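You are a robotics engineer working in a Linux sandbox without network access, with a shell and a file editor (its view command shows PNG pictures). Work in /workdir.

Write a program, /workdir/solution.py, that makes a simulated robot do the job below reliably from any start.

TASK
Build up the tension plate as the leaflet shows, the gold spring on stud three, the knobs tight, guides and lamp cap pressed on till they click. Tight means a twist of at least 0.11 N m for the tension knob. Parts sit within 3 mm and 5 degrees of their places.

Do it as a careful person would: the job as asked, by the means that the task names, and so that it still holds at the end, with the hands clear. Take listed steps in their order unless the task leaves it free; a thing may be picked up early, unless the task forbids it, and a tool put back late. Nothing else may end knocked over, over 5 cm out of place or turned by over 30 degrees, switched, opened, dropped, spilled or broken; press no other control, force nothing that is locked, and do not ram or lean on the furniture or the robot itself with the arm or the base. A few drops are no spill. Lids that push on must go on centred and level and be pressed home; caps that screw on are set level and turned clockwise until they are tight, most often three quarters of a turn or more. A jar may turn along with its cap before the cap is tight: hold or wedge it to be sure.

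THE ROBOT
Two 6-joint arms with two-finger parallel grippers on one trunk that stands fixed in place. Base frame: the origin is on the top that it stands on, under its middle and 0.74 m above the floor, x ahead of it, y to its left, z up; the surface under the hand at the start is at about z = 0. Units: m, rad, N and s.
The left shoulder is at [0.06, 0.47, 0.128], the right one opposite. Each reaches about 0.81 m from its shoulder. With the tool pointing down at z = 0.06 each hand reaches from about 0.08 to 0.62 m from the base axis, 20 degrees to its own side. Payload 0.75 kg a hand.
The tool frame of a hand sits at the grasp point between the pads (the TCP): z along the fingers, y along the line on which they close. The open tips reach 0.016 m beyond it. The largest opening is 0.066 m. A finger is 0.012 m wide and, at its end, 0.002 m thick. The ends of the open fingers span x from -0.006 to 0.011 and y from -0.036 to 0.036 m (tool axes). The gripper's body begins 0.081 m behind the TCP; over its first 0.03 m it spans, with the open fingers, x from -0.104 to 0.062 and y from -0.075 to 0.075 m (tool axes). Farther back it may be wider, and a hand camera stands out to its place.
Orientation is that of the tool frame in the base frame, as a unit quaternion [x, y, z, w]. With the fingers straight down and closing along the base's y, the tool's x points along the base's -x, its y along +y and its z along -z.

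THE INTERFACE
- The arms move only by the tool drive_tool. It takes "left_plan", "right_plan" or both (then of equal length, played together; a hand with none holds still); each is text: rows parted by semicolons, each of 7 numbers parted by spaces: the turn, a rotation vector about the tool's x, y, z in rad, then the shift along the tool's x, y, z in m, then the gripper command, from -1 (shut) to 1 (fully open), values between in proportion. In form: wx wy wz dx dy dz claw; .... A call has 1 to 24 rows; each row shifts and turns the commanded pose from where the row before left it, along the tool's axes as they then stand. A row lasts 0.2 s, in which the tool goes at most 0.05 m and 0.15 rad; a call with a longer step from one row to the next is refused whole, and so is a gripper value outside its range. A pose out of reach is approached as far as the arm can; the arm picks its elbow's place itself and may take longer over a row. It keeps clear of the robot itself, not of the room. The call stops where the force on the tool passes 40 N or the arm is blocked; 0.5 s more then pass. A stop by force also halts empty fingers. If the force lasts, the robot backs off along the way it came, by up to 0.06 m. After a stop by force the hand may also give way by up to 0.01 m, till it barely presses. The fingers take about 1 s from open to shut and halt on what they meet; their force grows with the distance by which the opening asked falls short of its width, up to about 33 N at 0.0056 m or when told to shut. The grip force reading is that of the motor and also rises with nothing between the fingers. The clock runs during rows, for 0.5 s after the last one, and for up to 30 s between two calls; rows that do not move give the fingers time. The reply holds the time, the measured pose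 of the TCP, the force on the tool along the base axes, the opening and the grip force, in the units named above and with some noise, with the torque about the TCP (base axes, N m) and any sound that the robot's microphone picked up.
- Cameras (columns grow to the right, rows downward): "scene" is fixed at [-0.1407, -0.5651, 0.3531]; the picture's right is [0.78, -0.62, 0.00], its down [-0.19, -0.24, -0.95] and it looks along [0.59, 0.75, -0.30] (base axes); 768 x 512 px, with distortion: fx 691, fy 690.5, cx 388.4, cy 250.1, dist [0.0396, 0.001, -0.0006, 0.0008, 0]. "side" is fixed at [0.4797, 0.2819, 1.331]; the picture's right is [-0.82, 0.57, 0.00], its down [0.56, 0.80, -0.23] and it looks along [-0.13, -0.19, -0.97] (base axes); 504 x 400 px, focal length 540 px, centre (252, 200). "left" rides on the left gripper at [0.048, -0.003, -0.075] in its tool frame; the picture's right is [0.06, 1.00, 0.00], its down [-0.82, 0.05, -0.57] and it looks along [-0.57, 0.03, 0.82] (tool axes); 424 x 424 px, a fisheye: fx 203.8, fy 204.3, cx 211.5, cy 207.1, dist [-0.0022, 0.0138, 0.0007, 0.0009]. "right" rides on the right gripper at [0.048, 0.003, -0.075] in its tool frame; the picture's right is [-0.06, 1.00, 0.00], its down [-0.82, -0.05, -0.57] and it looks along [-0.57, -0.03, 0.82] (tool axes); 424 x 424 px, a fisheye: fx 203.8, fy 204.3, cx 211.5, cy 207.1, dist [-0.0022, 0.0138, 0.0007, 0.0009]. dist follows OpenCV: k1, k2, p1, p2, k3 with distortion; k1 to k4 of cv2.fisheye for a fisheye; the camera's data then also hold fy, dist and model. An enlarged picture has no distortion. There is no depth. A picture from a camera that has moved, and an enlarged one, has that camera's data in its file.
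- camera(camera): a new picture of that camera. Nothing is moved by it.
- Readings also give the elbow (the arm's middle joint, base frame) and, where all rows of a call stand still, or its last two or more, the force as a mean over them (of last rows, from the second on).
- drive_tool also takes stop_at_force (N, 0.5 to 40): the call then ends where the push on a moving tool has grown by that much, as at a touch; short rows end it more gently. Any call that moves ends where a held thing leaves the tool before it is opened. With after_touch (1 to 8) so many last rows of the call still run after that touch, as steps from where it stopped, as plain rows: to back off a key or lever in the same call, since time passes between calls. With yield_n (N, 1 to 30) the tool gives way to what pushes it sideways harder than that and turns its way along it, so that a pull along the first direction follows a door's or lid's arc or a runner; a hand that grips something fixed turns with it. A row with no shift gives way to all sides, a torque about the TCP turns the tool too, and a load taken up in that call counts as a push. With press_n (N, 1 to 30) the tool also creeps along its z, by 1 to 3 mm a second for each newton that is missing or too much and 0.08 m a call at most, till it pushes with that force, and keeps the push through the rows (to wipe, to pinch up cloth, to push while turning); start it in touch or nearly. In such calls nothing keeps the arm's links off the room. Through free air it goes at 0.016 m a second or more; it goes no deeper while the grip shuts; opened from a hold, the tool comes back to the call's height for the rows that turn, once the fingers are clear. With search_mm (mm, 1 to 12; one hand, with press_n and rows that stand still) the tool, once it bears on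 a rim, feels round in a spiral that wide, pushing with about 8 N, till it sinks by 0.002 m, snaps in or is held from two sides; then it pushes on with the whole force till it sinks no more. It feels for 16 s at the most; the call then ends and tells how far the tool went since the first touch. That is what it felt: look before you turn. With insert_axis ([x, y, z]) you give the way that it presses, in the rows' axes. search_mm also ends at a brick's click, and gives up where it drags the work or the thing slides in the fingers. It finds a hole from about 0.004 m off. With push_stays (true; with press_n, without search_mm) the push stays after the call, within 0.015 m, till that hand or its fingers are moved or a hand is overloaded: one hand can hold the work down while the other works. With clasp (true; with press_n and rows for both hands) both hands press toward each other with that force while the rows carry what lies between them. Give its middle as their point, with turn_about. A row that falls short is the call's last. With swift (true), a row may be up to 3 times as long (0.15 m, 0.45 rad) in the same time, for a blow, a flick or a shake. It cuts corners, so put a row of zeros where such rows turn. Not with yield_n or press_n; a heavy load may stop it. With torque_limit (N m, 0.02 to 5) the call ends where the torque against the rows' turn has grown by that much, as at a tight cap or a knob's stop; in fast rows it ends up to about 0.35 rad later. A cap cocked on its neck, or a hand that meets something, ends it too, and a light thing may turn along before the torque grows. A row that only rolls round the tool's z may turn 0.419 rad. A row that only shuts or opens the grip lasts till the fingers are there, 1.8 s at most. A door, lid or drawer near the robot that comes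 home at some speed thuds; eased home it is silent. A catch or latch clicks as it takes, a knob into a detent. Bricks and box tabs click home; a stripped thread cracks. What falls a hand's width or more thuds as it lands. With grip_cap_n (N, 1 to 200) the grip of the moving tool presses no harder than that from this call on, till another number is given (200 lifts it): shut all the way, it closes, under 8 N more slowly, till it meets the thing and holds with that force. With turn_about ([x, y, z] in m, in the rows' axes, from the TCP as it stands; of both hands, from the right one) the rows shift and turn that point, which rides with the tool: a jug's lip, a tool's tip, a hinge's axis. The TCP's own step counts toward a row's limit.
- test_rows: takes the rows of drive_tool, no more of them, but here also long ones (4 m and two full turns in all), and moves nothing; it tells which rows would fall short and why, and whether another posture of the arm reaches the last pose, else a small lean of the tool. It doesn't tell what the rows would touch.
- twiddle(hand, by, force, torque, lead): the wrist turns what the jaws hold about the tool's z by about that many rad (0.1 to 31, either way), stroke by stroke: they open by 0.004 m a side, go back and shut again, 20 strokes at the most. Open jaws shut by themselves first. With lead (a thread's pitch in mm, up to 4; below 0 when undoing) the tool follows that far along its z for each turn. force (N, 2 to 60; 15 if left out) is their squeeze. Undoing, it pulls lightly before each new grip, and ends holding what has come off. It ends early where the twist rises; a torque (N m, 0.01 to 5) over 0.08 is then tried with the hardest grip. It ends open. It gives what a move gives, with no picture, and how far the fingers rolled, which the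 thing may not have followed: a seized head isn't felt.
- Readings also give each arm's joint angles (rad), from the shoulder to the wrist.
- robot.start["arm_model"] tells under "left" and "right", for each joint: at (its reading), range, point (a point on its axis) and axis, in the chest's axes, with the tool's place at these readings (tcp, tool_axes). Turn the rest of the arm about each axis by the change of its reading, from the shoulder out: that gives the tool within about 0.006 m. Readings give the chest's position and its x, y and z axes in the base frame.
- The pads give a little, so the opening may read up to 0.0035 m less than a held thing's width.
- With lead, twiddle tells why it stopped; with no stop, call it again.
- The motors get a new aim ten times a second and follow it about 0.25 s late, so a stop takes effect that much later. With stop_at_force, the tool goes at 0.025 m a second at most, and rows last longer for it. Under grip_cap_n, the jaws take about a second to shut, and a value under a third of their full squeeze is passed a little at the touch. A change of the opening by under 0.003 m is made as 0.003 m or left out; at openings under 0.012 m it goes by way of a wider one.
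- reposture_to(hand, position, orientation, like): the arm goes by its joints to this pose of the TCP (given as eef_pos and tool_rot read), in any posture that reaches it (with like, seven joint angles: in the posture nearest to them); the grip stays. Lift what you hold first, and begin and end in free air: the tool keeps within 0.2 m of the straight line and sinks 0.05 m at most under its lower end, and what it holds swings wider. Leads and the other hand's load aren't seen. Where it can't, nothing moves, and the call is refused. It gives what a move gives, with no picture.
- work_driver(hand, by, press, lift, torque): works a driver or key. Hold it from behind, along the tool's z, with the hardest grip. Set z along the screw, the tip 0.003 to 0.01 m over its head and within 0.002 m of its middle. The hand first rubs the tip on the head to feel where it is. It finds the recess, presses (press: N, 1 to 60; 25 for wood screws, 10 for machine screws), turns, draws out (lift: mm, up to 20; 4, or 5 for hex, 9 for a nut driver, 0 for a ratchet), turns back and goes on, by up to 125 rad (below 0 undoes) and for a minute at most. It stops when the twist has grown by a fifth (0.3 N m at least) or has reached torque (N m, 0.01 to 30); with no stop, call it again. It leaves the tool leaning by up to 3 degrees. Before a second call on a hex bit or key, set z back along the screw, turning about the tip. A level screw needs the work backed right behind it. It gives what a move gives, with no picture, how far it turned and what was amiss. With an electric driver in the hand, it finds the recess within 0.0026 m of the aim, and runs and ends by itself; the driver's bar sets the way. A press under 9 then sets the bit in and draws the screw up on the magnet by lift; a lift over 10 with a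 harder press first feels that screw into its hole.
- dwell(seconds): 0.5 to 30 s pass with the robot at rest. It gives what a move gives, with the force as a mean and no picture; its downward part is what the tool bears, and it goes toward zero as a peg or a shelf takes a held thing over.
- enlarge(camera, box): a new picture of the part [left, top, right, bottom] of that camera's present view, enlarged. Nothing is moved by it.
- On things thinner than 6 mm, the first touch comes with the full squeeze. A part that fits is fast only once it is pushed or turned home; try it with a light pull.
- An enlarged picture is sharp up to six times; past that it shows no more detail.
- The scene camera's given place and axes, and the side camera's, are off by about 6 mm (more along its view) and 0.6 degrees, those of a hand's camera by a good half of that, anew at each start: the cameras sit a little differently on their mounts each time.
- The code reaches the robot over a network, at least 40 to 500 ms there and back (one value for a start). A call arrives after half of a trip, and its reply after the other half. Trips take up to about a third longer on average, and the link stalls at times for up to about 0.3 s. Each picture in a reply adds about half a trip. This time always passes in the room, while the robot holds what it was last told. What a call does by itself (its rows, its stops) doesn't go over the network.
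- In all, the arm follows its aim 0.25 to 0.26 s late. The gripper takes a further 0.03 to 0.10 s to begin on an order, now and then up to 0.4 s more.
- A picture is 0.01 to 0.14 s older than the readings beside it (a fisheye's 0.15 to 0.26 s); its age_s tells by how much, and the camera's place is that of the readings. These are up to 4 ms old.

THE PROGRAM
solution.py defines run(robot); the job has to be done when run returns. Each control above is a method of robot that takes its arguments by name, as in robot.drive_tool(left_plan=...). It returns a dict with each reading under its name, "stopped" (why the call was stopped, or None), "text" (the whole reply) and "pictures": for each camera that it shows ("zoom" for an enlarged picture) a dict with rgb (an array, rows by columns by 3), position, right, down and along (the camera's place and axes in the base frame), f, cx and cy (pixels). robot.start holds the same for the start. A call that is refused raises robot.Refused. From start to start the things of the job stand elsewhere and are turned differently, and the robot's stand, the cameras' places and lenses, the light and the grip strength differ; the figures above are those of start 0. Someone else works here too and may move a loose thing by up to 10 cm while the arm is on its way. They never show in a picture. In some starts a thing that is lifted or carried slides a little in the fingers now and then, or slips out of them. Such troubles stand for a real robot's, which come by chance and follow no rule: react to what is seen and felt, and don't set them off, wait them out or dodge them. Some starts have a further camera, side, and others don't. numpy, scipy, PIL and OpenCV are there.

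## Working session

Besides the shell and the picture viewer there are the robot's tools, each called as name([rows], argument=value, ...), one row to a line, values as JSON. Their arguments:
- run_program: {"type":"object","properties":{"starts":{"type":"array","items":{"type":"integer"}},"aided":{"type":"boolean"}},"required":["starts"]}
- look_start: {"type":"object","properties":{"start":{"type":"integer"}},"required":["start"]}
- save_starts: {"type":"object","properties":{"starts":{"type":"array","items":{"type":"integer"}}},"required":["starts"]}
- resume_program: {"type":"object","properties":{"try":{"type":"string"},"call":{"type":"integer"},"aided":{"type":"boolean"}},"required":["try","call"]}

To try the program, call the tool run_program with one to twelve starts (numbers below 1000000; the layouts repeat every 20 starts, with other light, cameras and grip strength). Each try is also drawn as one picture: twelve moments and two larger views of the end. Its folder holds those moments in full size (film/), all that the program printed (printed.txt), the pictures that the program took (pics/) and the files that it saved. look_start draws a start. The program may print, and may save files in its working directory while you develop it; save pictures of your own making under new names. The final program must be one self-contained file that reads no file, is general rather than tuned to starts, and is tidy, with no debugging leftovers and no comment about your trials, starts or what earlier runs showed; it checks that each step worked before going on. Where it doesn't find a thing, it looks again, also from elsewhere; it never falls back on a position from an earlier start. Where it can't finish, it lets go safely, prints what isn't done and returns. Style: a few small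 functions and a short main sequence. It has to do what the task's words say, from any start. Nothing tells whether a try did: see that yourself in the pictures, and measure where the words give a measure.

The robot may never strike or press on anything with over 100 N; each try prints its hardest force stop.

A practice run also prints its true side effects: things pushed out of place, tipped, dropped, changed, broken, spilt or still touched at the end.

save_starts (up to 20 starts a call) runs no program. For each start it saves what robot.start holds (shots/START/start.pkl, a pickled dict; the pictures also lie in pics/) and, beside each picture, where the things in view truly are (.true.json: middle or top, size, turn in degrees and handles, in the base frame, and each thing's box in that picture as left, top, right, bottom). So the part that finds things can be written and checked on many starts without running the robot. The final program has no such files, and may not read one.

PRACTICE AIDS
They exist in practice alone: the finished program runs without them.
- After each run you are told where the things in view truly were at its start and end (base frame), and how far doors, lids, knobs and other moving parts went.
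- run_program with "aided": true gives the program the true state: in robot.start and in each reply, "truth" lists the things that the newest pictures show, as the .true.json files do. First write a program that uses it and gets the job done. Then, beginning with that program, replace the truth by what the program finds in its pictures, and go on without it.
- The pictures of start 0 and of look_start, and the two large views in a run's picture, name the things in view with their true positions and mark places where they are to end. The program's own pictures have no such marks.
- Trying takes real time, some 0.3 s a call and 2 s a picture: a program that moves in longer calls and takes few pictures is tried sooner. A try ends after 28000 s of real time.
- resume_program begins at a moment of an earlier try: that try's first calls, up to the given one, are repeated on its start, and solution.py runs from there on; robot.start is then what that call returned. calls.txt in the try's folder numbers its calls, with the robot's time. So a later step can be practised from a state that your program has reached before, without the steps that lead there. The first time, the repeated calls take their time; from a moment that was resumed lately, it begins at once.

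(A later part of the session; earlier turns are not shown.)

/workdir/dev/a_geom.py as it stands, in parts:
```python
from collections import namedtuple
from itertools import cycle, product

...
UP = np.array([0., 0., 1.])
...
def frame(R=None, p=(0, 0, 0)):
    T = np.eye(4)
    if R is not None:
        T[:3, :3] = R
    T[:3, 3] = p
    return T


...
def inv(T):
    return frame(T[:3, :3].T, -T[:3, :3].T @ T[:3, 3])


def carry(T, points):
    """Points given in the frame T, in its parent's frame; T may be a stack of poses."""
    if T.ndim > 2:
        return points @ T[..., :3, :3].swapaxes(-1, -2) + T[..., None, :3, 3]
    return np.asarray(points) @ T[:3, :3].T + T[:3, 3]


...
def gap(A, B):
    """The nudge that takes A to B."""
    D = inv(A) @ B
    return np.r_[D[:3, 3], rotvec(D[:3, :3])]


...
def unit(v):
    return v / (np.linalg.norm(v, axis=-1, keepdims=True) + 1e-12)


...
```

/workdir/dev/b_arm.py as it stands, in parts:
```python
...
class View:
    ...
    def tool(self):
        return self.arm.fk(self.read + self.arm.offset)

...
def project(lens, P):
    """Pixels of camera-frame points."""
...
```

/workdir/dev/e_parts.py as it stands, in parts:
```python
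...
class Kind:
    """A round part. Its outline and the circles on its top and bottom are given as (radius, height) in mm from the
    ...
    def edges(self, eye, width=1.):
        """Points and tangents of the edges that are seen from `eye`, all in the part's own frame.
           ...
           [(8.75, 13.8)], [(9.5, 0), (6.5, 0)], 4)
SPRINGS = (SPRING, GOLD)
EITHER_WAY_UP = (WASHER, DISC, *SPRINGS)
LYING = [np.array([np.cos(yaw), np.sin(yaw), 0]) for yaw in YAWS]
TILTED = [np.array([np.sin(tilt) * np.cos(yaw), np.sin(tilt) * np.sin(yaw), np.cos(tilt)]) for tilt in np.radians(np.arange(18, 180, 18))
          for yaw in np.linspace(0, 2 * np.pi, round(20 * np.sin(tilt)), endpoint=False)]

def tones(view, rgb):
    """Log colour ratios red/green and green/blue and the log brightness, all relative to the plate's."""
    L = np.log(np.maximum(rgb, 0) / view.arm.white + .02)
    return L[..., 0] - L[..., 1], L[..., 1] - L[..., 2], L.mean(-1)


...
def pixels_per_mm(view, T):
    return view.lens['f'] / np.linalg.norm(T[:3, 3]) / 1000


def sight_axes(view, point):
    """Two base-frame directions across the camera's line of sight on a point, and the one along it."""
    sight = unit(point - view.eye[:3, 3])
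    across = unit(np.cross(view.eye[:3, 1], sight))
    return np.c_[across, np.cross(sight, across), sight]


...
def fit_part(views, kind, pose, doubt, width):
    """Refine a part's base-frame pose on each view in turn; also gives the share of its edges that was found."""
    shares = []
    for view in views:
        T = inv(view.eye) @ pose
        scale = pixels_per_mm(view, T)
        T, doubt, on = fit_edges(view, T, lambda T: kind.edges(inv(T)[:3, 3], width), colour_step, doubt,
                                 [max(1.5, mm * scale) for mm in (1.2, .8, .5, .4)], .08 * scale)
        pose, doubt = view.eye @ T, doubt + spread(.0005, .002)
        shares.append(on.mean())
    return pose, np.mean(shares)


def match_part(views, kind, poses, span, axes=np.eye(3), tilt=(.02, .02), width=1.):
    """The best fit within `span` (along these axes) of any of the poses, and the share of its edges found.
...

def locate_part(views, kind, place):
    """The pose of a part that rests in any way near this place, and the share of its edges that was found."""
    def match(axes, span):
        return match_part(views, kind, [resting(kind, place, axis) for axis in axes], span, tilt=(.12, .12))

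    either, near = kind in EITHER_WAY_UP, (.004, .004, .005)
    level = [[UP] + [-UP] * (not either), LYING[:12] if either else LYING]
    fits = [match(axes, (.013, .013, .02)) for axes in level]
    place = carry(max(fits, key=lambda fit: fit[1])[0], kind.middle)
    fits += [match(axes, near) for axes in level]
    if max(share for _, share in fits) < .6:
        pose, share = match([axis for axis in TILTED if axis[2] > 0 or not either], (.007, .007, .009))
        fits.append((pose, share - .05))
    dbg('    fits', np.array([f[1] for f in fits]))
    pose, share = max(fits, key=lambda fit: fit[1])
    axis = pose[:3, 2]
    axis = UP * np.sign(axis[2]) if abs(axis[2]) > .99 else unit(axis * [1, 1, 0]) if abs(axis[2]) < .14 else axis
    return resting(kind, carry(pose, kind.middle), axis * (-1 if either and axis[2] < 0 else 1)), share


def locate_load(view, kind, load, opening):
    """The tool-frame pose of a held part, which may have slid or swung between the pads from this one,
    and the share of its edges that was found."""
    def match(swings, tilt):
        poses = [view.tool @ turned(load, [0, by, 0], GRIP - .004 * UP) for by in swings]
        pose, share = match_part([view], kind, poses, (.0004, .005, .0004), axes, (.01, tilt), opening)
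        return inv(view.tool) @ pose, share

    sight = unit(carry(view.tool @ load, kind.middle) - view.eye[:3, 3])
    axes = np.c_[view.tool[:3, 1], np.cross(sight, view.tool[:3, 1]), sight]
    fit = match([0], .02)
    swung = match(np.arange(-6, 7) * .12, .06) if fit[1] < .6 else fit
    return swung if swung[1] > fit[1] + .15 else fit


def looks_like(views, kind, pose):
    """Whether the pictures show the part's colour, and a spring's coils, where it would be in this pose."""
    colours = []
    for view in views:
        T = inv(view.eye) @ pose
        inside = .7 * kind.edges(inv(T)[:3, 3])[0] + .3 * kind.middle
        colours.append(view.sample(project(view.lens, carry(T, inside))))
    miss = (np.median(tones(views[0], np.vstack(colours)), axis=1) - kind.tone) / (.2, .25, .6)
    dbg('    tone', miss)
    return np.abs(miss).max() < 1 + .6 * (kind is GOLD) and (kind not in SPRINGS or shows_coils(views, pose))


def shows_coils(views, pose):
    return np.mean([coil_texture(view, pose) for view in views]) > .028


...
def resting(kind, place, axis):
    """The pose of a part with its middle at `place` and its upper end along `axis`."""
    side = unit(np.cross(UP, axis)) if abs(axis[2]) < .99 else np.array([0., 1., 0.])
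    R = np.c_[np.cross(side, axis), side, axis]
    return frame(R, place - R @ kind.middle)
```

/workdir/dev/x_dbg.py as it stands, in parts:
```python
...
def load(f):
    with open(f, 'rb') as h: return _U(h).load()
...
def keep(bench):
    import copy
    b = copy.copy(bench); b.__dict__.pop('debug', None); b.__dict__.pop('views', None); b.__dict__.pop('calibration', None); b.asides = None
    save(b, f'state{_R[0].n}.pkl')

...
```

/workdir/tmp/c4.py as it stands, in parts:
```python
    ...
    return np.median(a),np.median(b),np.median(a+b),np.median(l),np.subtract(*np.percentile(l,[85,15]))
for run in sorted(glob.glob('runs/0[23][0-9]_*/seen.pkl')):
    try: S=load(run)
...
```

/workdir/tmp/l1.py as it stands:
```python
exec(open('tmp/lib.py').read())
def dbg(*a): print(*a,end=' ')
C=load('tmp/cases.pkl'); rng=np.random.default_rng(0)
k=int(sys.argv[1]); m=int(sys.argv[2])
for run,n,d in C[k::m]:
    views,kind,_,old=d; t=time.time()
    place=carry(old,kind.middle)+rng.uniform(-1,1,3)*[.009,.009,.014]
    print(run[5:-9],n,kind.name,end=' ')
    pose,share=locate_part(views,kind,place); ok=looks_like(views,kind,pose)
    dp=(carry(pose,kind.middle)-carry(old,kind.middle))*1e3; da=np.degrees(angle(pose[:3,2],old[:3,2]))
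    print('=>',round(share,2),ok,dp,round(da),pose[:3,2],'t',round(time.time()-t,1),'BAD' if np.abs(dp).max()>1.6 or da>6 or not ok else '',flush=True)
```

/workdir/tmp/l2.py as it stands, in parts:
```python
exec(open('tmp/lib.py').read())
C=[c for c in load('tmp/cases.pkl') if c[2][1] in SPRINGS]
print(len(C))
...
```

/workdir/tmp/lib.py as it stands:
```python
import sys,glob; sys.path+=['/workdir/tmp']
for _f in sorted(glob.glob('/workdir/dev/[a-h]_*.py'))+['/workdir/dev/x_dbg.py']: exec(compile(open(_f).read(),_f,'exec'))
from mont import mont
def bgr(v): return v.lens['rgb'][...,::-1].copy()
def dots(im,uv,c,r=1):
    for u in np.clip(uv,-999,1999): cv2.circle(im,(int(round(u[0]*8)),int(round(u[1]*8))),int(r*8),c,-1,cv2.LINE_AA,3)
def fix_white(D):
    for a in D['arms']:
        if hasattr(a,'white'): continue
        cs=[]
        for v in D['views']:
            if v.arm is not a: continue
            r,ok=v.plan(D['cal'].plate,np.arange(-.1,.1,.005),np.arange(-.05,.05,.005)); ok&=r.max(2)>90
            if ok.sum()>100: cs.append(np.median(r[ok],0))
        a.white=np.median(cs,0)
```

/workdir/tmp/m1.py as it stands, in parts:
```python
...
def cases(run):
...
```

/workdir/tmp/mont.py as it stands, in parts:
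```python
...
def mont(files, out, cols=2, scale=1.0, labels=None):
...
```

View /workdir/tmp/o.png

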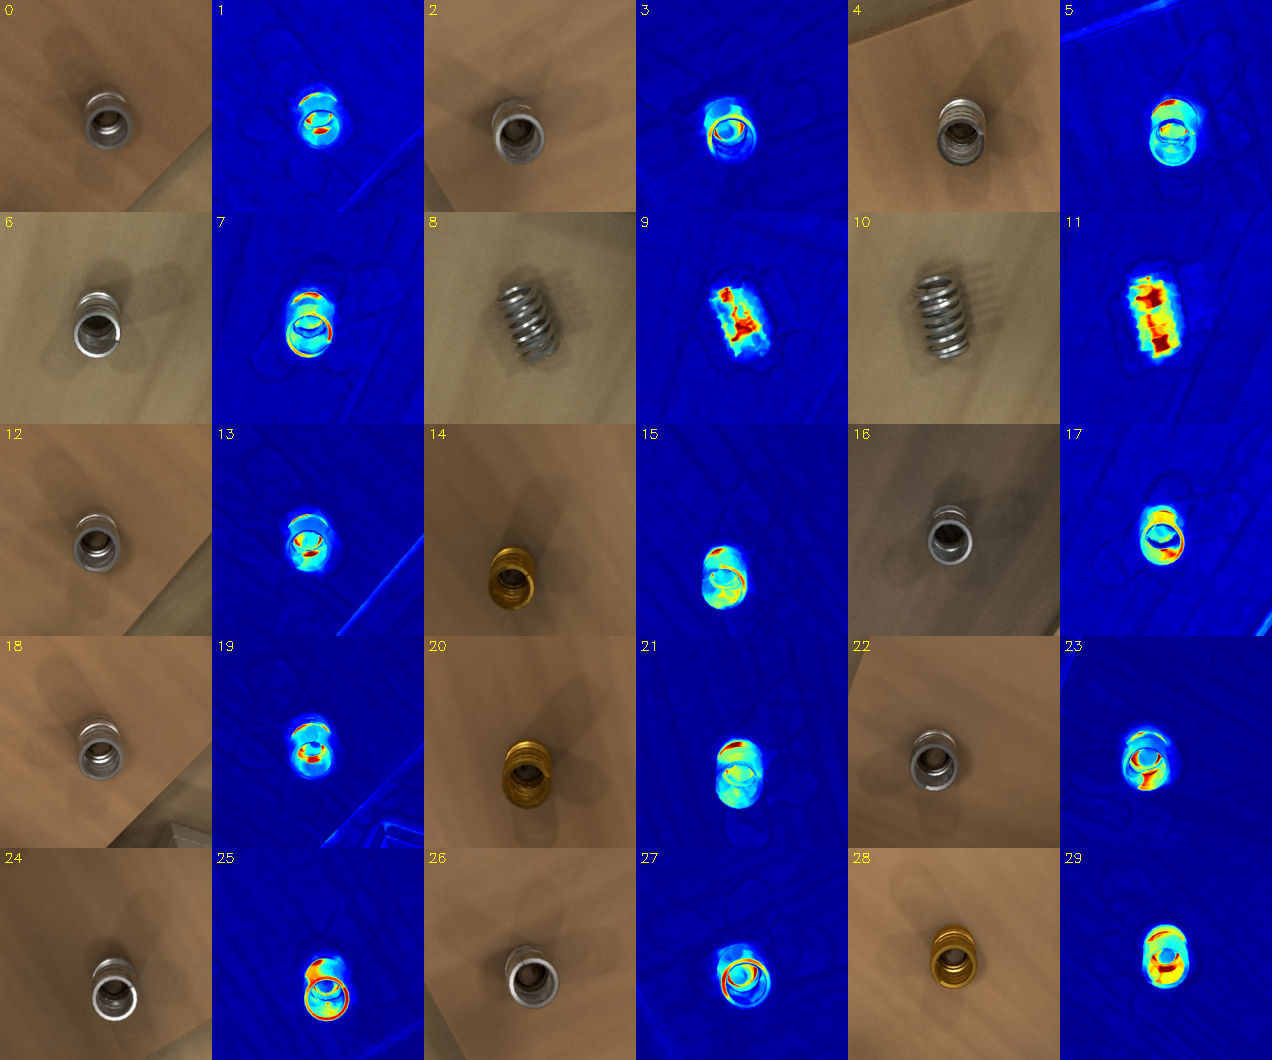

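```bash
cd /workdir && cat > tmp/ed.py <<'E'
def sub(f,a,b,n=1):
    f='/workdir/dev/'+f; s=open(f).read(); assert s.count(a)>=1,(f,a); open(f,'w').write(s.replace(a,b) if n==0 else s.replace(a,b,n))
def between(f,a,b,new):
    f='/workdir/dev/'+f; s=open(f).read(); i=s.index(a); j=s.index(b,i+1) if b else len(s); open(f,'w').write(s[:i]+new+s[j:])
E
python3 - <<'E'
exec(open('/workdir/tmp/ed.py').read())
sub('a_geom.py','from itertools','from copy import copy\nfrom itertools')
sub('e_parts.py','SPRINGS = (','''COILS = Kind('envelope of a spring', None, None, [(6.1, 0), (6.1, 18)], [], [], 0)
SPRINGS = (''')
between('e_parts.py','def locate_part','def locate_load','''def outlined(views, kind, place):
    """The views and the shape to look for. A spring is too busy to match as it is, so its coils are filled in."""
    if kind not in SPRINGS:
        return views, kind
    views = [copy(view) for view in views]
    for view in views:
        scale = pixels_per_mm(view, inv(view.eye) @ frame(p=place))
        disc, L = cv2.getStructuringElement(cv2.MORPH_ELLIPSE, (int(4 * scale) | 1,) * 2), np.log(np.maximum(view.rgb, 0) + 12)
        busy = (cv2.morphologyEx(L, cv2.MORPH_CLOSE, disc) - cv2.morphologyEx(L, cv2.MORPH_OPEN, disc)).mean(-1)
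        busy = cv2.morphologyEx(np.clip(busy, .1, .3), cv2.MORPH_CLOSE, disc)
        view.rgb = np.dstack([cv2.GaussianBlur(30 + 500 * busy, (0, 0), .3 * scale)] * 3)
    return views, COILS


def locate_part(views, kind, place):
    """The pose of a part that rests in any way near this place, and the share of its edges that was found."""
    def match(axes, tilt, span):
        return match_part(views, shape, [resting(kind, place, axis) for axis in axes], span, tilt=tilt)

    (views, shape), either = outlined(views, kind, place), kind in EITHER_WAY_UP
    level = [([UP] + [-UP] * (not either), (.02, .02)), (LYING[:12] if either else LYING, (.15, .02))]
    fits = [match(*attitudes, (.013, .013, .02)) for attitudes in level]
    place = carry(max(fits, key=lambda fit: fit[1])[0], kind.middle)
    fits += [match(*attitudes, (.004, .004, .006)) for attitudes in level]
    if max(share for _, share in fits) < .7:
        pose, share = match([axis for axis in TILTED if axis[2] > 0 or not either], (.15, .15), (.007, .007, .009))
        fits.append((pose, share - (.15 if shape is COILS else .08)))
    dbg('    fits', np.array([f[1] for f in fits]))
    pose, share = max(fits, key=lambda fit: fit[1])
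    axis = pose[:3, 2] * (-1 if either and pose[2, 2] < 0 else 1)
    axis = UP * np.sign(axis[2]) if abs(axis[2]) > .99 else unit(axis * [1, 1, 0]) if abs(axis[2]) < .1 else axis
    return resting(kind, carry(pose, kind.middle), axis), share


def track_part(view, kind, pose):
    """How far a part has moved across the line of sight from this pose, and the share of its edges that was found."""
    middle = carry(pose, kind.middle)
    seen, share = match_part(*outlined([view], kind, middle), [pose], (.006, .006, .0004), sight_axes(view, middle))
    return carry(seen, kind.middle) - middle, share


''')
sub('e_parts.py','for tilt in np.radians(np.arange(18, 180, 18))\n          for yaw in np.linspace(0, 2 * np.pi, round(20 * np.sin(tilt)), endpoint=False)]','for tilt in np.radians(np.arange(10, 180, 16))\n          for yaw in np.linspace(0, 2 * np.pi, round(22 * np.sin(tilt)), endpoint=False)]')
between('e_parts.py','    miss = (np.median(tones','def shows_coils','''    miss = (np.median(tones(views[0], np.vstack(colours)), axis=1) - kind.tone) / ((.2, .2, .6) + np.abs(kind.tone) * (.3, .4, 0))
    dbg('    tone', miss)
    return np.abs(miss).max() < 1 and (kind not in SPRINGS or shows_coils(views, pose))


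''')
E
sed -i 's/^for run,n,d in C\[k::m\]:/if len(sys.argv)>3: C=[c for c in C if c[2][1].name.split()[-1] in sys.argv[3]]\nfor run,n,d in C[k::m]:/; s/round(da),pose/round(da),"z",round(pose[2,3]*1e3,1),pose/' tmp/l1.py
(OMP_NUM_THREADS=1 timeout 550 python3 tmp/l1.py 0 2 > tmp/l1a.txt 2>&1 &  OMP_NUM_THREADS=1 timeout 550 python3 tmp/l1.py 1 2 > tmp/l1b.txt 2>&1; wait); cat tmp/l1a.txt tmp/l1b.txt | wc -l; grep -h -E "silver|gold" tmp/l1?.txt | sed 's/  */ /g' | cut -c1-170; echo; grep -h BAD tmp/l1?.txt | grep -v -E "silver|gold" | sed 's/  */ /g'| cut -c1-200
```

```text
35
029_start16 243 silver spring Traceback (most recent call last):
029_start0 244 silver spring Traceback (most recent call last):
```

```bash
cd /workdir && tail -4 tmp/l1a.txt; sed -i 's/^import copy$/import copy as _copy/; s/copy\.copy(/_copy.copy(/g; s/^    import copy$//' dev/x_dbg.py
(OMP_NUM_THREADS=1 timeout 550 python3 tmp/l1.py 0 2 > tmp/l1a.txt 2>&1 &  OMP_NUM_THREADS=1 timeout 550 python3 tmp/l1.py 1 2 > tmp/l1b.txt 2>&1; wait); cat tmp/l1a.txt tmp/l1b.txt | wc -l; grep -h -E "silver|gold" tmp/l1?.txt | sed 's/  */ /g; s/tone \[[^]]*\]//' | cut -c1-170; echo; grep -h BAD tmp/l1?.txt | grep -v -E "silver|gold" | sed 's/  */ /g'| cut -c1-200
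```

```text
  File "/workdir/dev/e_parts.py", line 190, in outlined
    views = [copy(view) for view in views]
             ~~~~^^^^^^
TypeError: 'module' object is not callable. Did you mean: 'copy.copy(...)'?
253
029_start16 243 silver spring fits [0.41 0.1 0.43 0.12 0.2 ]  => 0.43 True [-0.63 1.35 1.7 ] 1 z 21.4 [0. 0. 1.] t 0.9 BAD
029_start9 239 silver spring fits [0.37 0.13 0.42 0.13 0.23]  => 0.42 True [-0.76 -1.75 3.55] 2 z 20.4 [0. 0. 1.] t 0.9 BAD
030_start101 525 silver spring fits [0.49 0.15 0.47 0.2 0.21]  => 0.49 True [ 0.08 -0.03 -0.86] 2 z 21.7 [0. 0. 1.] t 0.9 
030_start101 619 silver spring fits [0.15 0.2 0.14 0.19 0.04]  => 0.2 True [0.48 0.91 2.91] 90 z 11.5 [-0.56 0.83 0. ] t 0.9 BAD
030_start101 744 silver spring fits [0.19 0.19 0.24 0.21 0.06]  => 0.24 True [ 3.22 -0.16 1.23] 0 z 2.1 [0. 0. 1.] t 0.9 BAD
030_start101 838 silver spring fits [0.17 0.14 0.21 0.19 0.11]  => 0.21 True [ 1.3 -1.96 -1.85] 91 z 1.2 [0. 0. 1.] t 0.8 BAD
030_start101 965 silver spring fits [0.17 0.2 0.21 0.19 0.11]  => 0.21 True [-0.79 0.32 -2.86] 1 z 4.6 [0. 0. 1.] t 0.9 BAD
030_start102 556 silver spring fits [0.39 0.14 0.41 0.12 0.17]  => 0.41 True [ 0.03 0.22 -0.56] 1 z 23.7 [0. 0. 1.] t 0.9 
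030_start102 627 silver spring fits [0.43 0.13 0.44 0.13 0.14]  => 0.44 True [-0.45 -0.56 0.41] 1 z 24.4 [0. 0. 1.] t 0.9 
030_start104 462 silver spring fits [0.39 0.13 0.42 0.18 0.23]  => 0.42 True [-0.05 -0.15 -0.77] 1 z 22.5 [0. 0. 1.] t 1.0 
030_start104 535 silver spring fits [0.48 0.14 0.47 0.11 0.17]  => 0.48 True [-0.15 0.05 -0.13] 1 z 2.7 [0. 0. 1.] t 0.9 
030_start104 606 gold spring fits [0.6 0.15 0.57 0.12 0.29]  => 0.6 True [-0.12 -0.16 -2.18] 1 z -0.2 [0. 0. 1.] t 0.8 BAD
030_start106 504 silver spring fits [0.33 0.09 0.41 0.15 0.16]  => 0.41 True [-0.13 -0.31 -0.09] 2 z 21.9 [0. 0. 1.] t 0.9 
030_start106 573 silver spring fits [0.45 0.15 0.47 0.13 0.29]  => 0.47 True [ 0.06 0.03 -0.65] 0 z -0.5 [0. 0. 1.] t 0.9 
030_start113 483 silver spring fits [0.54 0.13 0.54 0.1 0.28]  => 0.54 True [ 0.13 -0.1 -0.78] 1 z 6.7 [0. 0. 1.] t 0.9 
030_start113 567 gold spring fits [0.6 0.12 0.59 0.12 0.22]  => 0.6 True [-0.13 -0.34 -1.44] 1 z 23.4 [0. 0. 1.] t 0.9 
030_start114 579 silver spring fits [0.48 0.14 0.49 0.11 0.25]  => 0.49 True [ 0.15 0.08 -0.58] 1 z 19.5 [0. 0. 1.] t 1.0 
030_start114 649 gold spring fits [0.5 0.1 0.6 0.15 0.4 ]  => 0.6 True [ 0. -0.18 -1.71] 1 z 20.0 [0. 0. 1.] t 1.0 BAD
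030_start117 492 silver spring fits [0.43 0.13 0.43 0.14 0.19]  => 0.43 True [ 0.04 0.22 -0.58] 1 z 18.5 [0. 0. 1.] t 0.9 
030_start117 558 gold spring fits [0.47 0.11 0.6 0.12 0.33]  => 0.6 True [0.09 0.3 0.02] 0 z 18.9 [0. 0. 1.] t 0.9 
029_start0 244 silver spring fits [0.25 0.13 0.34 0.14 0.16]  => 0.34 True [-0.93 -1.94 4.49] 0 z 20.5 [0. 0. 1.] t 0.9 BAD
029_start11 243 silver spring fits [0.51 0.14 0.45 0.12 0.19]  => 0.51 True [-0.7 1.42 2.48] 1 z 19.0 [0. 0. 1.] t 0.8 BAD
029_start15 236 silver spring fits [0.42 0.12 0.42 0.16 0.18]  => 0.42 True [-1.2 -2.18 5.41] 1 z 20.4 [0. 0. 1.] t 0.9 BAD
029_start3 250 silver spring fits [0.18 0.13 0.16 0.12 0.1 ]  => 0.18 True [-0.13 -1.07 7.47] 1 z 22.4 [0. 0. 1.] t 0.9 BAD
029_start8 244 silver spring fits [0.16 0.12 0.32 0.12 0.23]  => 0.32 True [-0.56 -1.93 4.07] 1 z 20.2 [0. 0. 1.] t 0.9 BAD
030_start101 477 silver spring fits [0.38 0.12 0.32 0.18 0.15]  => 0.38 True [-0.02 -0.16 -1.31] 0 z 19.8 [0. 0. 1.] t 0.9 
030_start101 550 silver spring fits [0.55 0.11 0.55 0.13 0.23]  => 0.55 True [ 0.28 -0.06 -0.16] 1 z 6.6 [0. 0. 1.] t 0.8 
030_start101 678 silver spring fits [0.19 0.22 0.19 0.26 0.12]  => 0.26 True [ 1.69 -0.46 -0.06] 91 z 12.0 [ 0.68 -0.74 0. ] t 0.8 BAD
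030_start101 803 silver spring fits [0.16 0.24 0.13 0.21 0.03]  => 0.24 True [ 1.92 -0.79 -1.11] 88 z 11.8 [-0.52 0.85 0. ] t 0.8 BAD
030_start101 902 silver spring fits [0.14 0.17 0.18 0.17 0.14]  => 0.18 True [0.31 0.05 6.43] 89 z 9.3 [0. 0. 1.] t 0.8 BAD
030_start101 1024 silver spring fits [0.14 0.21 0.13 0.21 0.1 ]  => 0.21 True [-0.56 -0.39 -1.16] 170 z 12.3 [-0.42 0.91 0. ] t 0.8 BAD
030_start102 585 silver spring fits [0.52 0.12 0.51 0.16 0.26]  => 0.52 True [0.32 0.25 0.51] 0 z 3.6 [0. 0. 1.] t 0.9 
030_start102 667 gold spring fits [0.57 0.13 0.62 0.12 0.2 ]  => 0.62 True [ 0.14 0.08 -1.08] 1 z 23.8 [0. 0. 1.] t 0.9 
030_start104 508 silver spring fits [0.37 0.12 0.39 0.12 0.21]  => 0.39 True [ 0.08 0.06 -0.62] 2 z 22.9 [0. 0. 1.] t 0.9 
030_start104 577 gold spring fits [0.64 0.12 0.68 0.13 0.45]  => 0.68 True [ 0.06 0.06 -1.54] 1 z 22.4 [0. 0. 1.] t 0.9 
030_start106 546 silver spring fits [0.51 0.13 0.5 0.14 0.23]  => 0.51 True [-0.01 0.3 -0.64] 0 z 22.2 [0. 0. 1.] t 1.0 
030_start106 617 gold spring fits [0.61 0.1 0.61 0.12 0.26]  => 0.61 True [-0.17 -0.23 -1.25] 1 z 22.0 [0. 0. 1.] t 0.9 
030_start113 457 silver spring fits [0.37 0.15 0.35 0.13 0.15]  => 0.37 True [ 0.07 0.14 -0.91] 1 z 22.9 [0. 0. 1.] t 0.9 
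030_start113 524 silver spring fits [0.43 0.15 0.46 0.14 0.27]  => 0.46 True [ 0.11 0.12 -0.75] 1 z 23.4 [0. 0. 1.] t 0.9 
030_start114 534 silver spring fits [0.35 0.14 0.34 0.13 0.17]  => 0.35 True [ 0.05 0.09 -0.77] 1 z 20.5 [0. 0. 1.] t 0.9 
030_start114 606 silver spring fits [0.35 0.16 0.37 0.19 0.22]  => 0.37 True [-0.04 0.13 -0.7 ] 1 z -0.5 [0. 0. 1.] t 0.9 
030_start117 451 silver spring fits [0.54 0.14 0.51 0.12 0.21]  => 0.54 True [ 0.21 0.12 -0.84] 1 z 20.0 [0. 0. 1.] t 0.9 
030_start117 520 silver spring fits [0.51 0.13 0.56 0.12 0.28]  => 0.56 True [ 0.09 0.12 -0.43] 1 z -0.0 [0. 0. 1.] t 0.9 

030_start107 262 felt washer fits [0.28 0.31 0.31 0.28 0.71] tone [-0.01 0.02 -0.05] => 0.71 True [ 0.03 -1. 0.41] 25 z 22.7 [0.21 0.37 0.9 ] t 1.1 BAD
030_start107 332 felt washer fits [0.22 0.34 0.33 0.38 0.74] tone [ 0.03 0.02 -0.24] => 0.74 True [0.27 0.13 0.56] 26 z 22.5 [0.21 0.37 0.9 ] t 1.1 BAD
030_start107 417 felt washer fits [0.29 0.34 0.2 0.32 0.75] tone [ 0.04 0.02 -0.33] => 0.75 True [ 0.01 0.11 -0.09] 25 z 22.5 [0.21 0.37 0.9 ] t 1.1 BAD
030_start114 1297 thread guide fits [0.13 0.44 0.17 0.44 0.49] tone [-0.04 0.01 -0.22] => 0.49 True [ 0.16 -0.29 -0.01] 9 z 11.3 [-0.98 -0.01 -0.21] t 1.7 BAD
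029_start9 347 tension knob fits [0.62 0.32 0.63 0.3 0.34] tone [-0.08 -0.1 0.22] => 0.63 True [-0.16 -0.43 1.87] 0 z 21.0 [0. 0. 1.] t 2.0 BAD
030_start102 1142 thread guide fits [0.29 0.7 0.19 0.7 0.26] tone [-0.03 0.01 -0.25] => 0.7 True [-3.48 -4.73 -8.52] 89 z 15.8 [0.52 0.85 0. ] t 1.8 BAD
030_start107 297 felt washer fits [0.3 0.39 0.26 0.35 0.74] tone [ 0.01 0.02 -0.18] => 0.74 True [-0.01 -1.07 0.64] 26 z 22.5 [0.21 0.37 0.9 ] t 1.1 BAD
030_start107 382 felt washer fits [0.31 0.39 0.29 0.32 0.75] tone [ 0.01 0.02 -0.21] => 0.75 True [ 0.19 -0.6 0.61] 25 z 23.0 [0.21 0.38 0.9 ] t 1.1 BAD
030_start114 353 tension disc fits [0.43 0.36 0.43 0.34 0.73] tone [-0.1 -0.05 -0.06] => 0.73 True [-0.19 -0.35 0.17] 32 z 25.3 [-0.54 0.03 0.84] t 1.5 BAD
```

```bash
cd /workdir && python3 - <<'E'
exec(open('/workdir/tmp/ed.py').read())
sub('e_parts.py',"""[max(1.5, mm * scale) for mm in (1.2, .8, .5, .4)], .08 * scale)""","""[max(1.5, mm * scale, 1.8 * scale * (kind is COILS)) for mm in (1.2, .8, .5, .4)], .08 * scale)""")
E
cat > tmp/l3.py <<'E'
exec(open('tmp/lib.py').read())
def dbg(*a): print(*a,end=' ')
C=[c for c in load('tmp/cases.pkl') if c[2][1] in SPRINGS and ('030_start101' in c[0] and c[1]>600 or '029_start3' in c[0] or '029_start8' in c[0])]
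ims=[]
for run,n,d in C:
    views,kind,_,old=d; place=carry(old,kind.middle)+[.004,-.003,.006]
    pose,share=locate_part(views,kind,place); print(n,share,pose[:3,2],carry(pose,kind.middle)*1e3)
    fv,shape=outlined(views,kind,place)
    for v,f in zip(views,fv):
        T=inv(v.eye)@pose; uv=project(v.lens,carry(T,shape.edges(inv(T)[:3,3])[0]))
        for im in (bgr(v),f.rgb.astype(np.uint8).copy()):
            dots(im,uv[::2],(0,255,0),.9); c=uv.mean(0).astype(int); ims.append(cv2.getRectSubPix(im,(160,160),tuple(map(float,c))))
mont(ims,'tmp/o.png',8,1.0)
E
python3 tmp/l3.py
```

```text
    fits [0.62 0.33 0.59 0.3  0.5 ] 250 0.6245210727969349 [0. 0. 1.] [ 341.19 -172.56   27.46]
    fits [0.67 0.35 0.7  0.34] 244 0.7037037037037037 [0. 0. 1.] [ 355.59 -154.81   28.82]
    fits [0.53 0.59 0.54 0.63 0.53] 619 0.6282051282051282 [ 0.64 -0.77  0.  ] [279.06  19.68  11.77]
    fits [0.57 0.61 0.46 0.59 0.53] 678 0.608974358974359 [-0.64  0.77  0.  ] [279.84  22.44  12.59]
    fits [0.53 0.58 0.54 0.63 0.49] 744 0.6346153846153846 [ 0.62 -0.79  0.  ] [280.22  26.77  11.95]
    fits [0.43 0.58 0.48 0.54 0.42] 803 0.5769230769230769 [-0.62  0.78  0.  ] [279.99  30.36  12.11]
    fits [0.5  0.59 0.54 0.6  0.51] 838 0.6025641025641025 [ 0.63 -0.78  0.  ] [280.03  30.21  11.98]
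    fits [0.42 0.53 0.45 0.54 0.56] 902 0.5617117117117117 [-0.39  0.76  0.51] [294.58   1.42  15.14]
    fits [0.41 0.53 0.45 0.54 0.46] 965 0.5448717948717948 [ 0.41 -0.91  0.  ] [284.62   7.84  13.17]
    fits [0.37 0.58 0.41 0.61 0.49] 1024 0.608974358974359 [-0.43  0.9   0.  ] [284.56  11.34  12.71]
```

View /workdir/tmp/o.png

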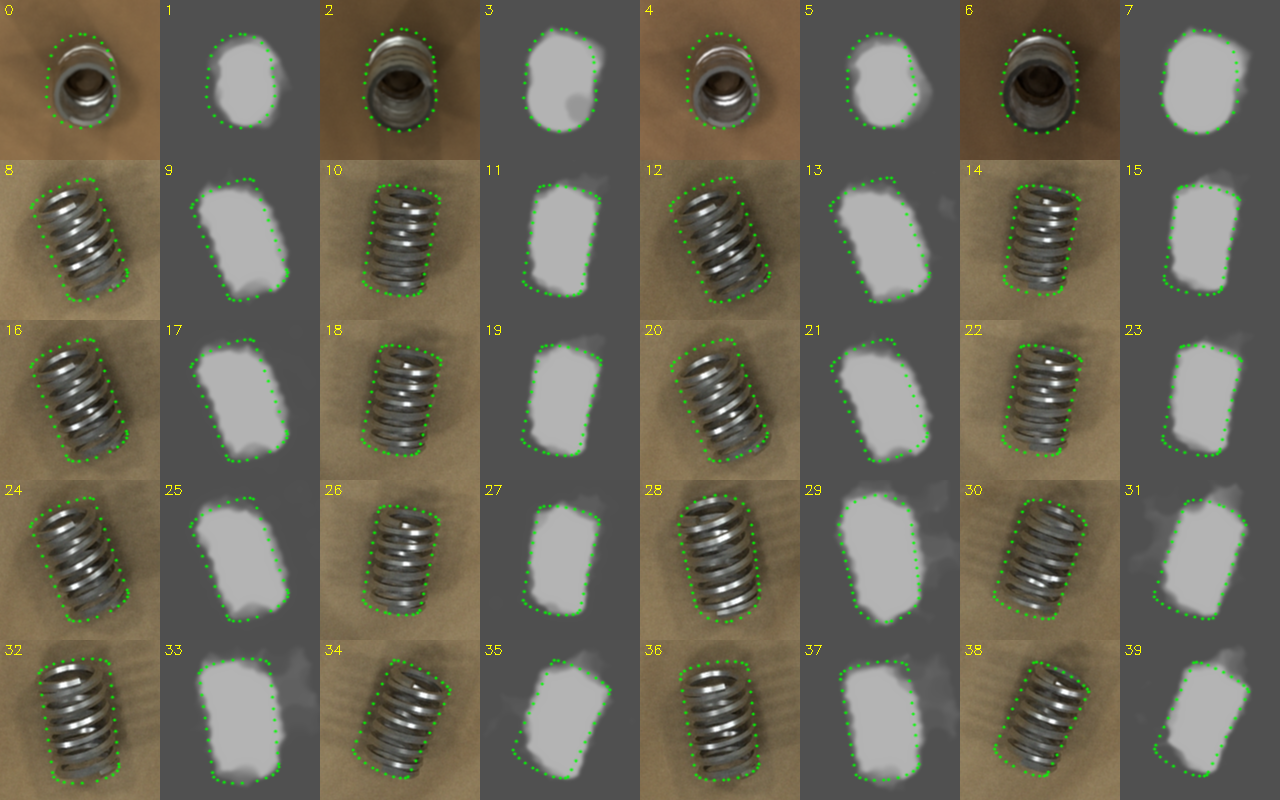

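```bash
cd /workdir && python3 - <<'E'
exec(open('/workdir/tmp/ed.py').read())
sub('e_parts.py',"[(6.1, 0), (6.1, 18)]","[(5, .1), (5.9, 1.2), (5.9, 16.8), (5, 17.9)]")
sub('e_parts.py',"(.15 if shape is COILS else .08)","(.2 if shape is COILS else .08)")
E
python3 tmp/l3.py | sed 's/  */ /g'
cat > tmp/l4.py <<'E'
exec(open('tmp/lib.py').read())
import re
from collections import defaultdict
out=[]; st=defaultdict(list)
for run in sorted(glob.glob('runs/029_*')+glob.glob('runs/030_*')):
    op={}
    for l in open(run+'/dbg.txt'):
        m=re.match(r'\[(\d+) \d+\]\s+load .*\] ([\d.]+) ([\d.]+)',l)
        if m: op[int(m[1])]=(float(m[2]),float(m[3]))
    for n,tag,d in load(run+'/seen.pkl'):
        if tag!='load' or op[n][1]<.002: continue
        view,kind,exp,old=d; L=inv(view.tool)@exp; L[1,3]=0
        new,share=locate_load(view,kind,L,op[n][1])
        g=gap(inv(view.tool)@old,new)*[1e3,1e3,1e3,57,57,57]; ge=gap(L,new)*[1e3,1e3,1e3,57,57,57]
        st[kind.name+(' pin' if op[n][1]<.006 else '')].append(share)
        if (np.abs(g[[0,2]]).max()>1.3 or np.abs(g[3:]).max()>3 or share<.3):
            print(run[5:],n,kind.name,op[n],'share',round(share,2),'vs old',g[[0,2,4]],'vs exp',ge[[0,2,4]]); out.append((run,n,view,kind,view.tool@new,op[n][1]))
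for k,v in st.items(): print(k,len(v),np.percentile(v,[0,5,25,50,100]))
ims=[]
for run,n,v,kind,P,o in out[:30]:
    im=bgr(v); T=inv(v.eye)@P; dots(im,project(v.lens,carry(T,kind.edges(inv(T)[:3,3],o)[0][::2])),(0,255,0),1.3); ims.append(im)
mont(ims,'tmp/o.png',6,.5,[f'{r[14:]} {n}' for r,n,*_ in out])
E
python3 tmp/l4.py | sed 's/  */ /g'
```

```text
 fits [0.71 0.45 0.74 0.42] 250 0.7354723707664884 [0. 0. 1.] [ 341.14 -172.67 28.72]
 fits [0.74 0.45 0.75 0.43] 244 0.7495375508694044 [0. 0. 1.] [ 355.41 -154.75 30.65]
 fits [0.51 0.59 0.51 0.61 0.46] 619 0.6085935905286793 [ 0.62 -0.78 0. ] [279.1 19.45 12.93]
 fits [0.51 0.64 0.5 0.63 0.44] 678 0.6408450704225352 [ 0.64 -0.77 0. ] [279.88 21.92 12.92]
 fits [0.51 0.61 0.5 0.58 0.46] 744 0.6056338028169014 [ 0.63 -0.78 0. ] [280.35 26.29 12.83]
 fits [0.49 0.56 0.45 0.57 0.4 ] 803 0.5721575831802408 [ 0.63 -0.77 0. ] [280.24 29.92 13.88]
 fits [0.39 0.55 0.5 0.57 0.36] 838 0.5704225352112676 [ 0.64 -0.77 0. ] [280.15 29.87 12.72]
 fits [0.45 0.64 0.4 0.62 0.43] 902 0.6431924882629108 [-0.51 0.86 0. ] [293.7 1.58 12.8 ]
 fits [0.4 0.49 0.46 0.54 0.36] 965 0.5365380689936722 [-0.46 0.89 0. ] [284.32 7.38 13.74]
 fits [0.42 0.55 0.37 0.54 0.39] 1024 0.5507246376811594 [-0.4 0.92 0. ] [284.7 11.28 13.61]
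029_start8 458 thread guide (0.73, 0.0114) share 0.73 vs old [ 1.02 0.75 -4.59] vs exp [ 2.29 0.31 -5.65]
029_start8 465 thread guide (0.41, 0.0114) share 0.42 vs old [ 2.92 1.24 -9.06] vs exp [ 3.08 0.73 -9.07]
030_start101 852 silver spring (0.41, 0.0108) share 0.65 vs old [-0.67 0.53 6.96] vs exp [-0.54 0.77 7.21]
030_start101 856 silver spring (0.33, 0.0108) share 0.46 vs old [-1.39 2.24 43.74] vs exp [-0.76 1.51 43.69]
030_start101 1038 silver spring (0.25, 0.0108) share 0.51 vs old [-1.68 1.52 15.19] vs exp [-2.99 4.1 15.49]
030_start102 1162 thread guide (0.23, 0.0046) share 0.8 vs old [-0. -0.64 35.31] vs exp [ 0.18 -0.77 35.62]
030_start104 592 gold spring (0.65, 0.0113) share 0.75 vs old [ 0.27 0.52 -3.34] vs exp [ 0.53 0.29 -2.8 ]
030_start104 1183 thread guide (0.5, 0.0047) share 0.64 vs old [ -0.29 0.94 -26.74] vs exp [ -0.09 1.06 -26.11]
030_start104 1272 thread guide (0.77, 0.0043) share 0.7 vs old [-1.74 2.49 13.93] vs exp [-2.09 2.54 14.35]
030_start104 1430 thread guide (0.39, 0.0047) share 0.75 vs old [-0.71 0.85 7.44] vs exp [-1.07 1.45 7.77]
030_start104 1494 thread guide (0.36, 0.0047) share 0.75 vs old [ 2.72 -4.42 30.08] vs exp [ 3.07 -4.83 29.98]
030_start106 1182 thread guide (0.28, 0.0042) share 0.75 vs old [ 0.67 -2.55 0.19] vs exp [ 0.01 -0.02 0.02]
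030_start106 1337 thread guide (0.52, 0.0114) share 0.63 vs old [ 4.03 1.2 -12.05] vs exp [ 3.35 0. -12.3 ]
030_start107 427 felt washer (0.37, 0.0231) share 0.62 vs old [ 0.21 0.13 -28.11] vs exp [ -0.23 -0.24 -28.93]
030_start107 432 felt washer (0.35, 0.0231) share 0.58 vs old [ 0.41 -0.17 -29.75] vs exp [ 0.46 -0.07 -30.41]
030_start113 1020 thread guide (0.31, 0.0046) share 0.73 vs old [ 1.51 0.36 34.76] vs exp [ 1.57 0.34 34.61]
030_start113 1038 thread guide (0.61, 0.0115) share 0.8 vs old [ 7.52 2.5 -20.92] vs exp [ 7.76 2. -21.16]
030_start113 1043 thread guide (0.56, 0.0115) share 0.81 vs old [ 1.1 0.03 -3.41] vs exp [ 1.21 -0.32 -3.13]
030_start113 1111 thread guide (0.39, 0.0046) share 0.92 vs old [ 0.23 1.02 26.74] vs exp [ 1.31 -0.17 27. ]
030_start113 1199 thread guide (0.21, 0.0046) share 0.82 vs old [-2.08 0.7 40.22] vs exp [-2.88 1.82 39.88]
030_start113 1305 thread guide (0.55, 0.0115) share 0.69 vs old [ 4.54 1.23 -13.23] vs exp [ 4.73 0.82 -12.91]
030_start114 367 tension disc (0.26, 0.0296) share 0.6 vs old [-1.64 0.82 33.84] vs exp [-2.22 0.11 33.73]
030_start114 385 tension disc (0.24, 0.0296) share 0.9 vs old [-2.28 0.84 31.42] vs exp [-2.12 0.71 30.65]
030_start114 1193 thread guide (0.3, 0.0114) share 0.54 vs old [-11.49 2.27 39.73] vs exp [-12.09 3.06 39.76]
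030_start114 1310 thread guide (0.41, 0.0046) share 0.69 vs old [-2.12 2.96 13.56] vs exp [-2.71 3.78 13.44]
030_start114 1312 thread guide (0.42, 0.0046) share 0.71 vs old [-0.6 0.49 42.02] vs exp [-0.68 0.26 41.76]
030_start114 1437 thread guide (0.48, 0.0046) share 0.73 vs old [ 1.06 -1.4 19.34] vs exp [ 1.17 -1.4 19.39]
030_start114 1463 thread guide (0.26, 0.0114) share 0.71 vs old [ 14.1 4.52 -38.73] vs exp [ 13.81 4.47 -38.44]
030_start117 461 silver spring (0.61, 0.0108) share 0.68 vs old [ 7.85 2.72 -33.06] vs exp [ 7.33 1.89 -32.61]
030_start117 466 silver spring (0.68, 0.0108) share 0.28 vs old [ 0.25 0.49 -2.37] vs exp [ 0.36 0.16 -1.73]
030_start117 530 silver spring (0.68, 0.0114) share 0.43 vs old [ 7.79 3.04 -34.26] vs exp [ 8.29 3.03 -35.15]
030_start117 993 thread guide (0.69, 0.0045) share 0.5 vs old [ 0.86 0.32 -12.37] vs exp [ 0.17 0.26 -12.6 ]
030_start117 1017 thread guide (0.81, 0.0045) share 0.82 vs old [-0.08 0.22 -6.74] vs exp [ 0.18 0.01 -6.49]
030_start117 1046 thread guide (0.6, 0.0114) share 0.15 vs old [-0.06 0. -1.44] vs exp [-0.2 -0.13 -0.41]
030_start117 1112 thread guide (0.32, 0.0045) share 0.8 vs old [-2.35 2.1 13.95] vs exp [-3.2 3.01 13.73]
030_start117 1165 thread guide (0.26, 0.0114) share 0.15 vs old [-3.72 -2.12 -0.13] vs exp [-0.71 -0.37 -0.07]
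030_start117 1183 thread guide (0.35, 0.0114) share 0.24 vs old [3.85 1.86 2.01] vs exp [ 4.18 2.39 -0.31]
030_start117 1263 thread guide (0.5, 0.0048) share 0.67 vs old [-1.15 1.05 8.08] vs exp [-1.15 2.63 9.27]
030_start117 1266 thread guide (0.28, 0.0048) share 0.83 vs old [ 0.77 -0.05 42.93] vs exp [ 0.08 1.42 42.83]
030_start117 1287 thread guide (0.56, 0.0114) share 0.61 vs old [ 4.22 0.25 -10.57] vs exp [ 3.77 -0.06 -10.49]
030_start117 1294 thread guide (0.39, 0.0114) share 0.3 vs old [-4.83 0.81 13.97] vs exp [-4.71 0.64 14.12]
felt washer 82 [0.58 0.74 0.87 0.9 0.98]
tension disc 68 [0.33 0.68 0.76 0.8 0.93]
spring seat 60 [0.48 0.51 0.56 0.67 0.94]
silver spring 54 [0.28 0.37 0.59 0.68 0.9 ]
tension knob 59 [0.49 0.59 0.7 0.76 0.92]
thread guide pin 53 [0.5 0.58 0.67 0.75 1. ]
thread guide 52 [0.15 0.27 0.57 0.69 0.94]
lamp cap 24 [0.45 0.47 0.69 0.78 0.91]
gold spring 13 [0.49 0.52 0.61 0.73 0.86]
```

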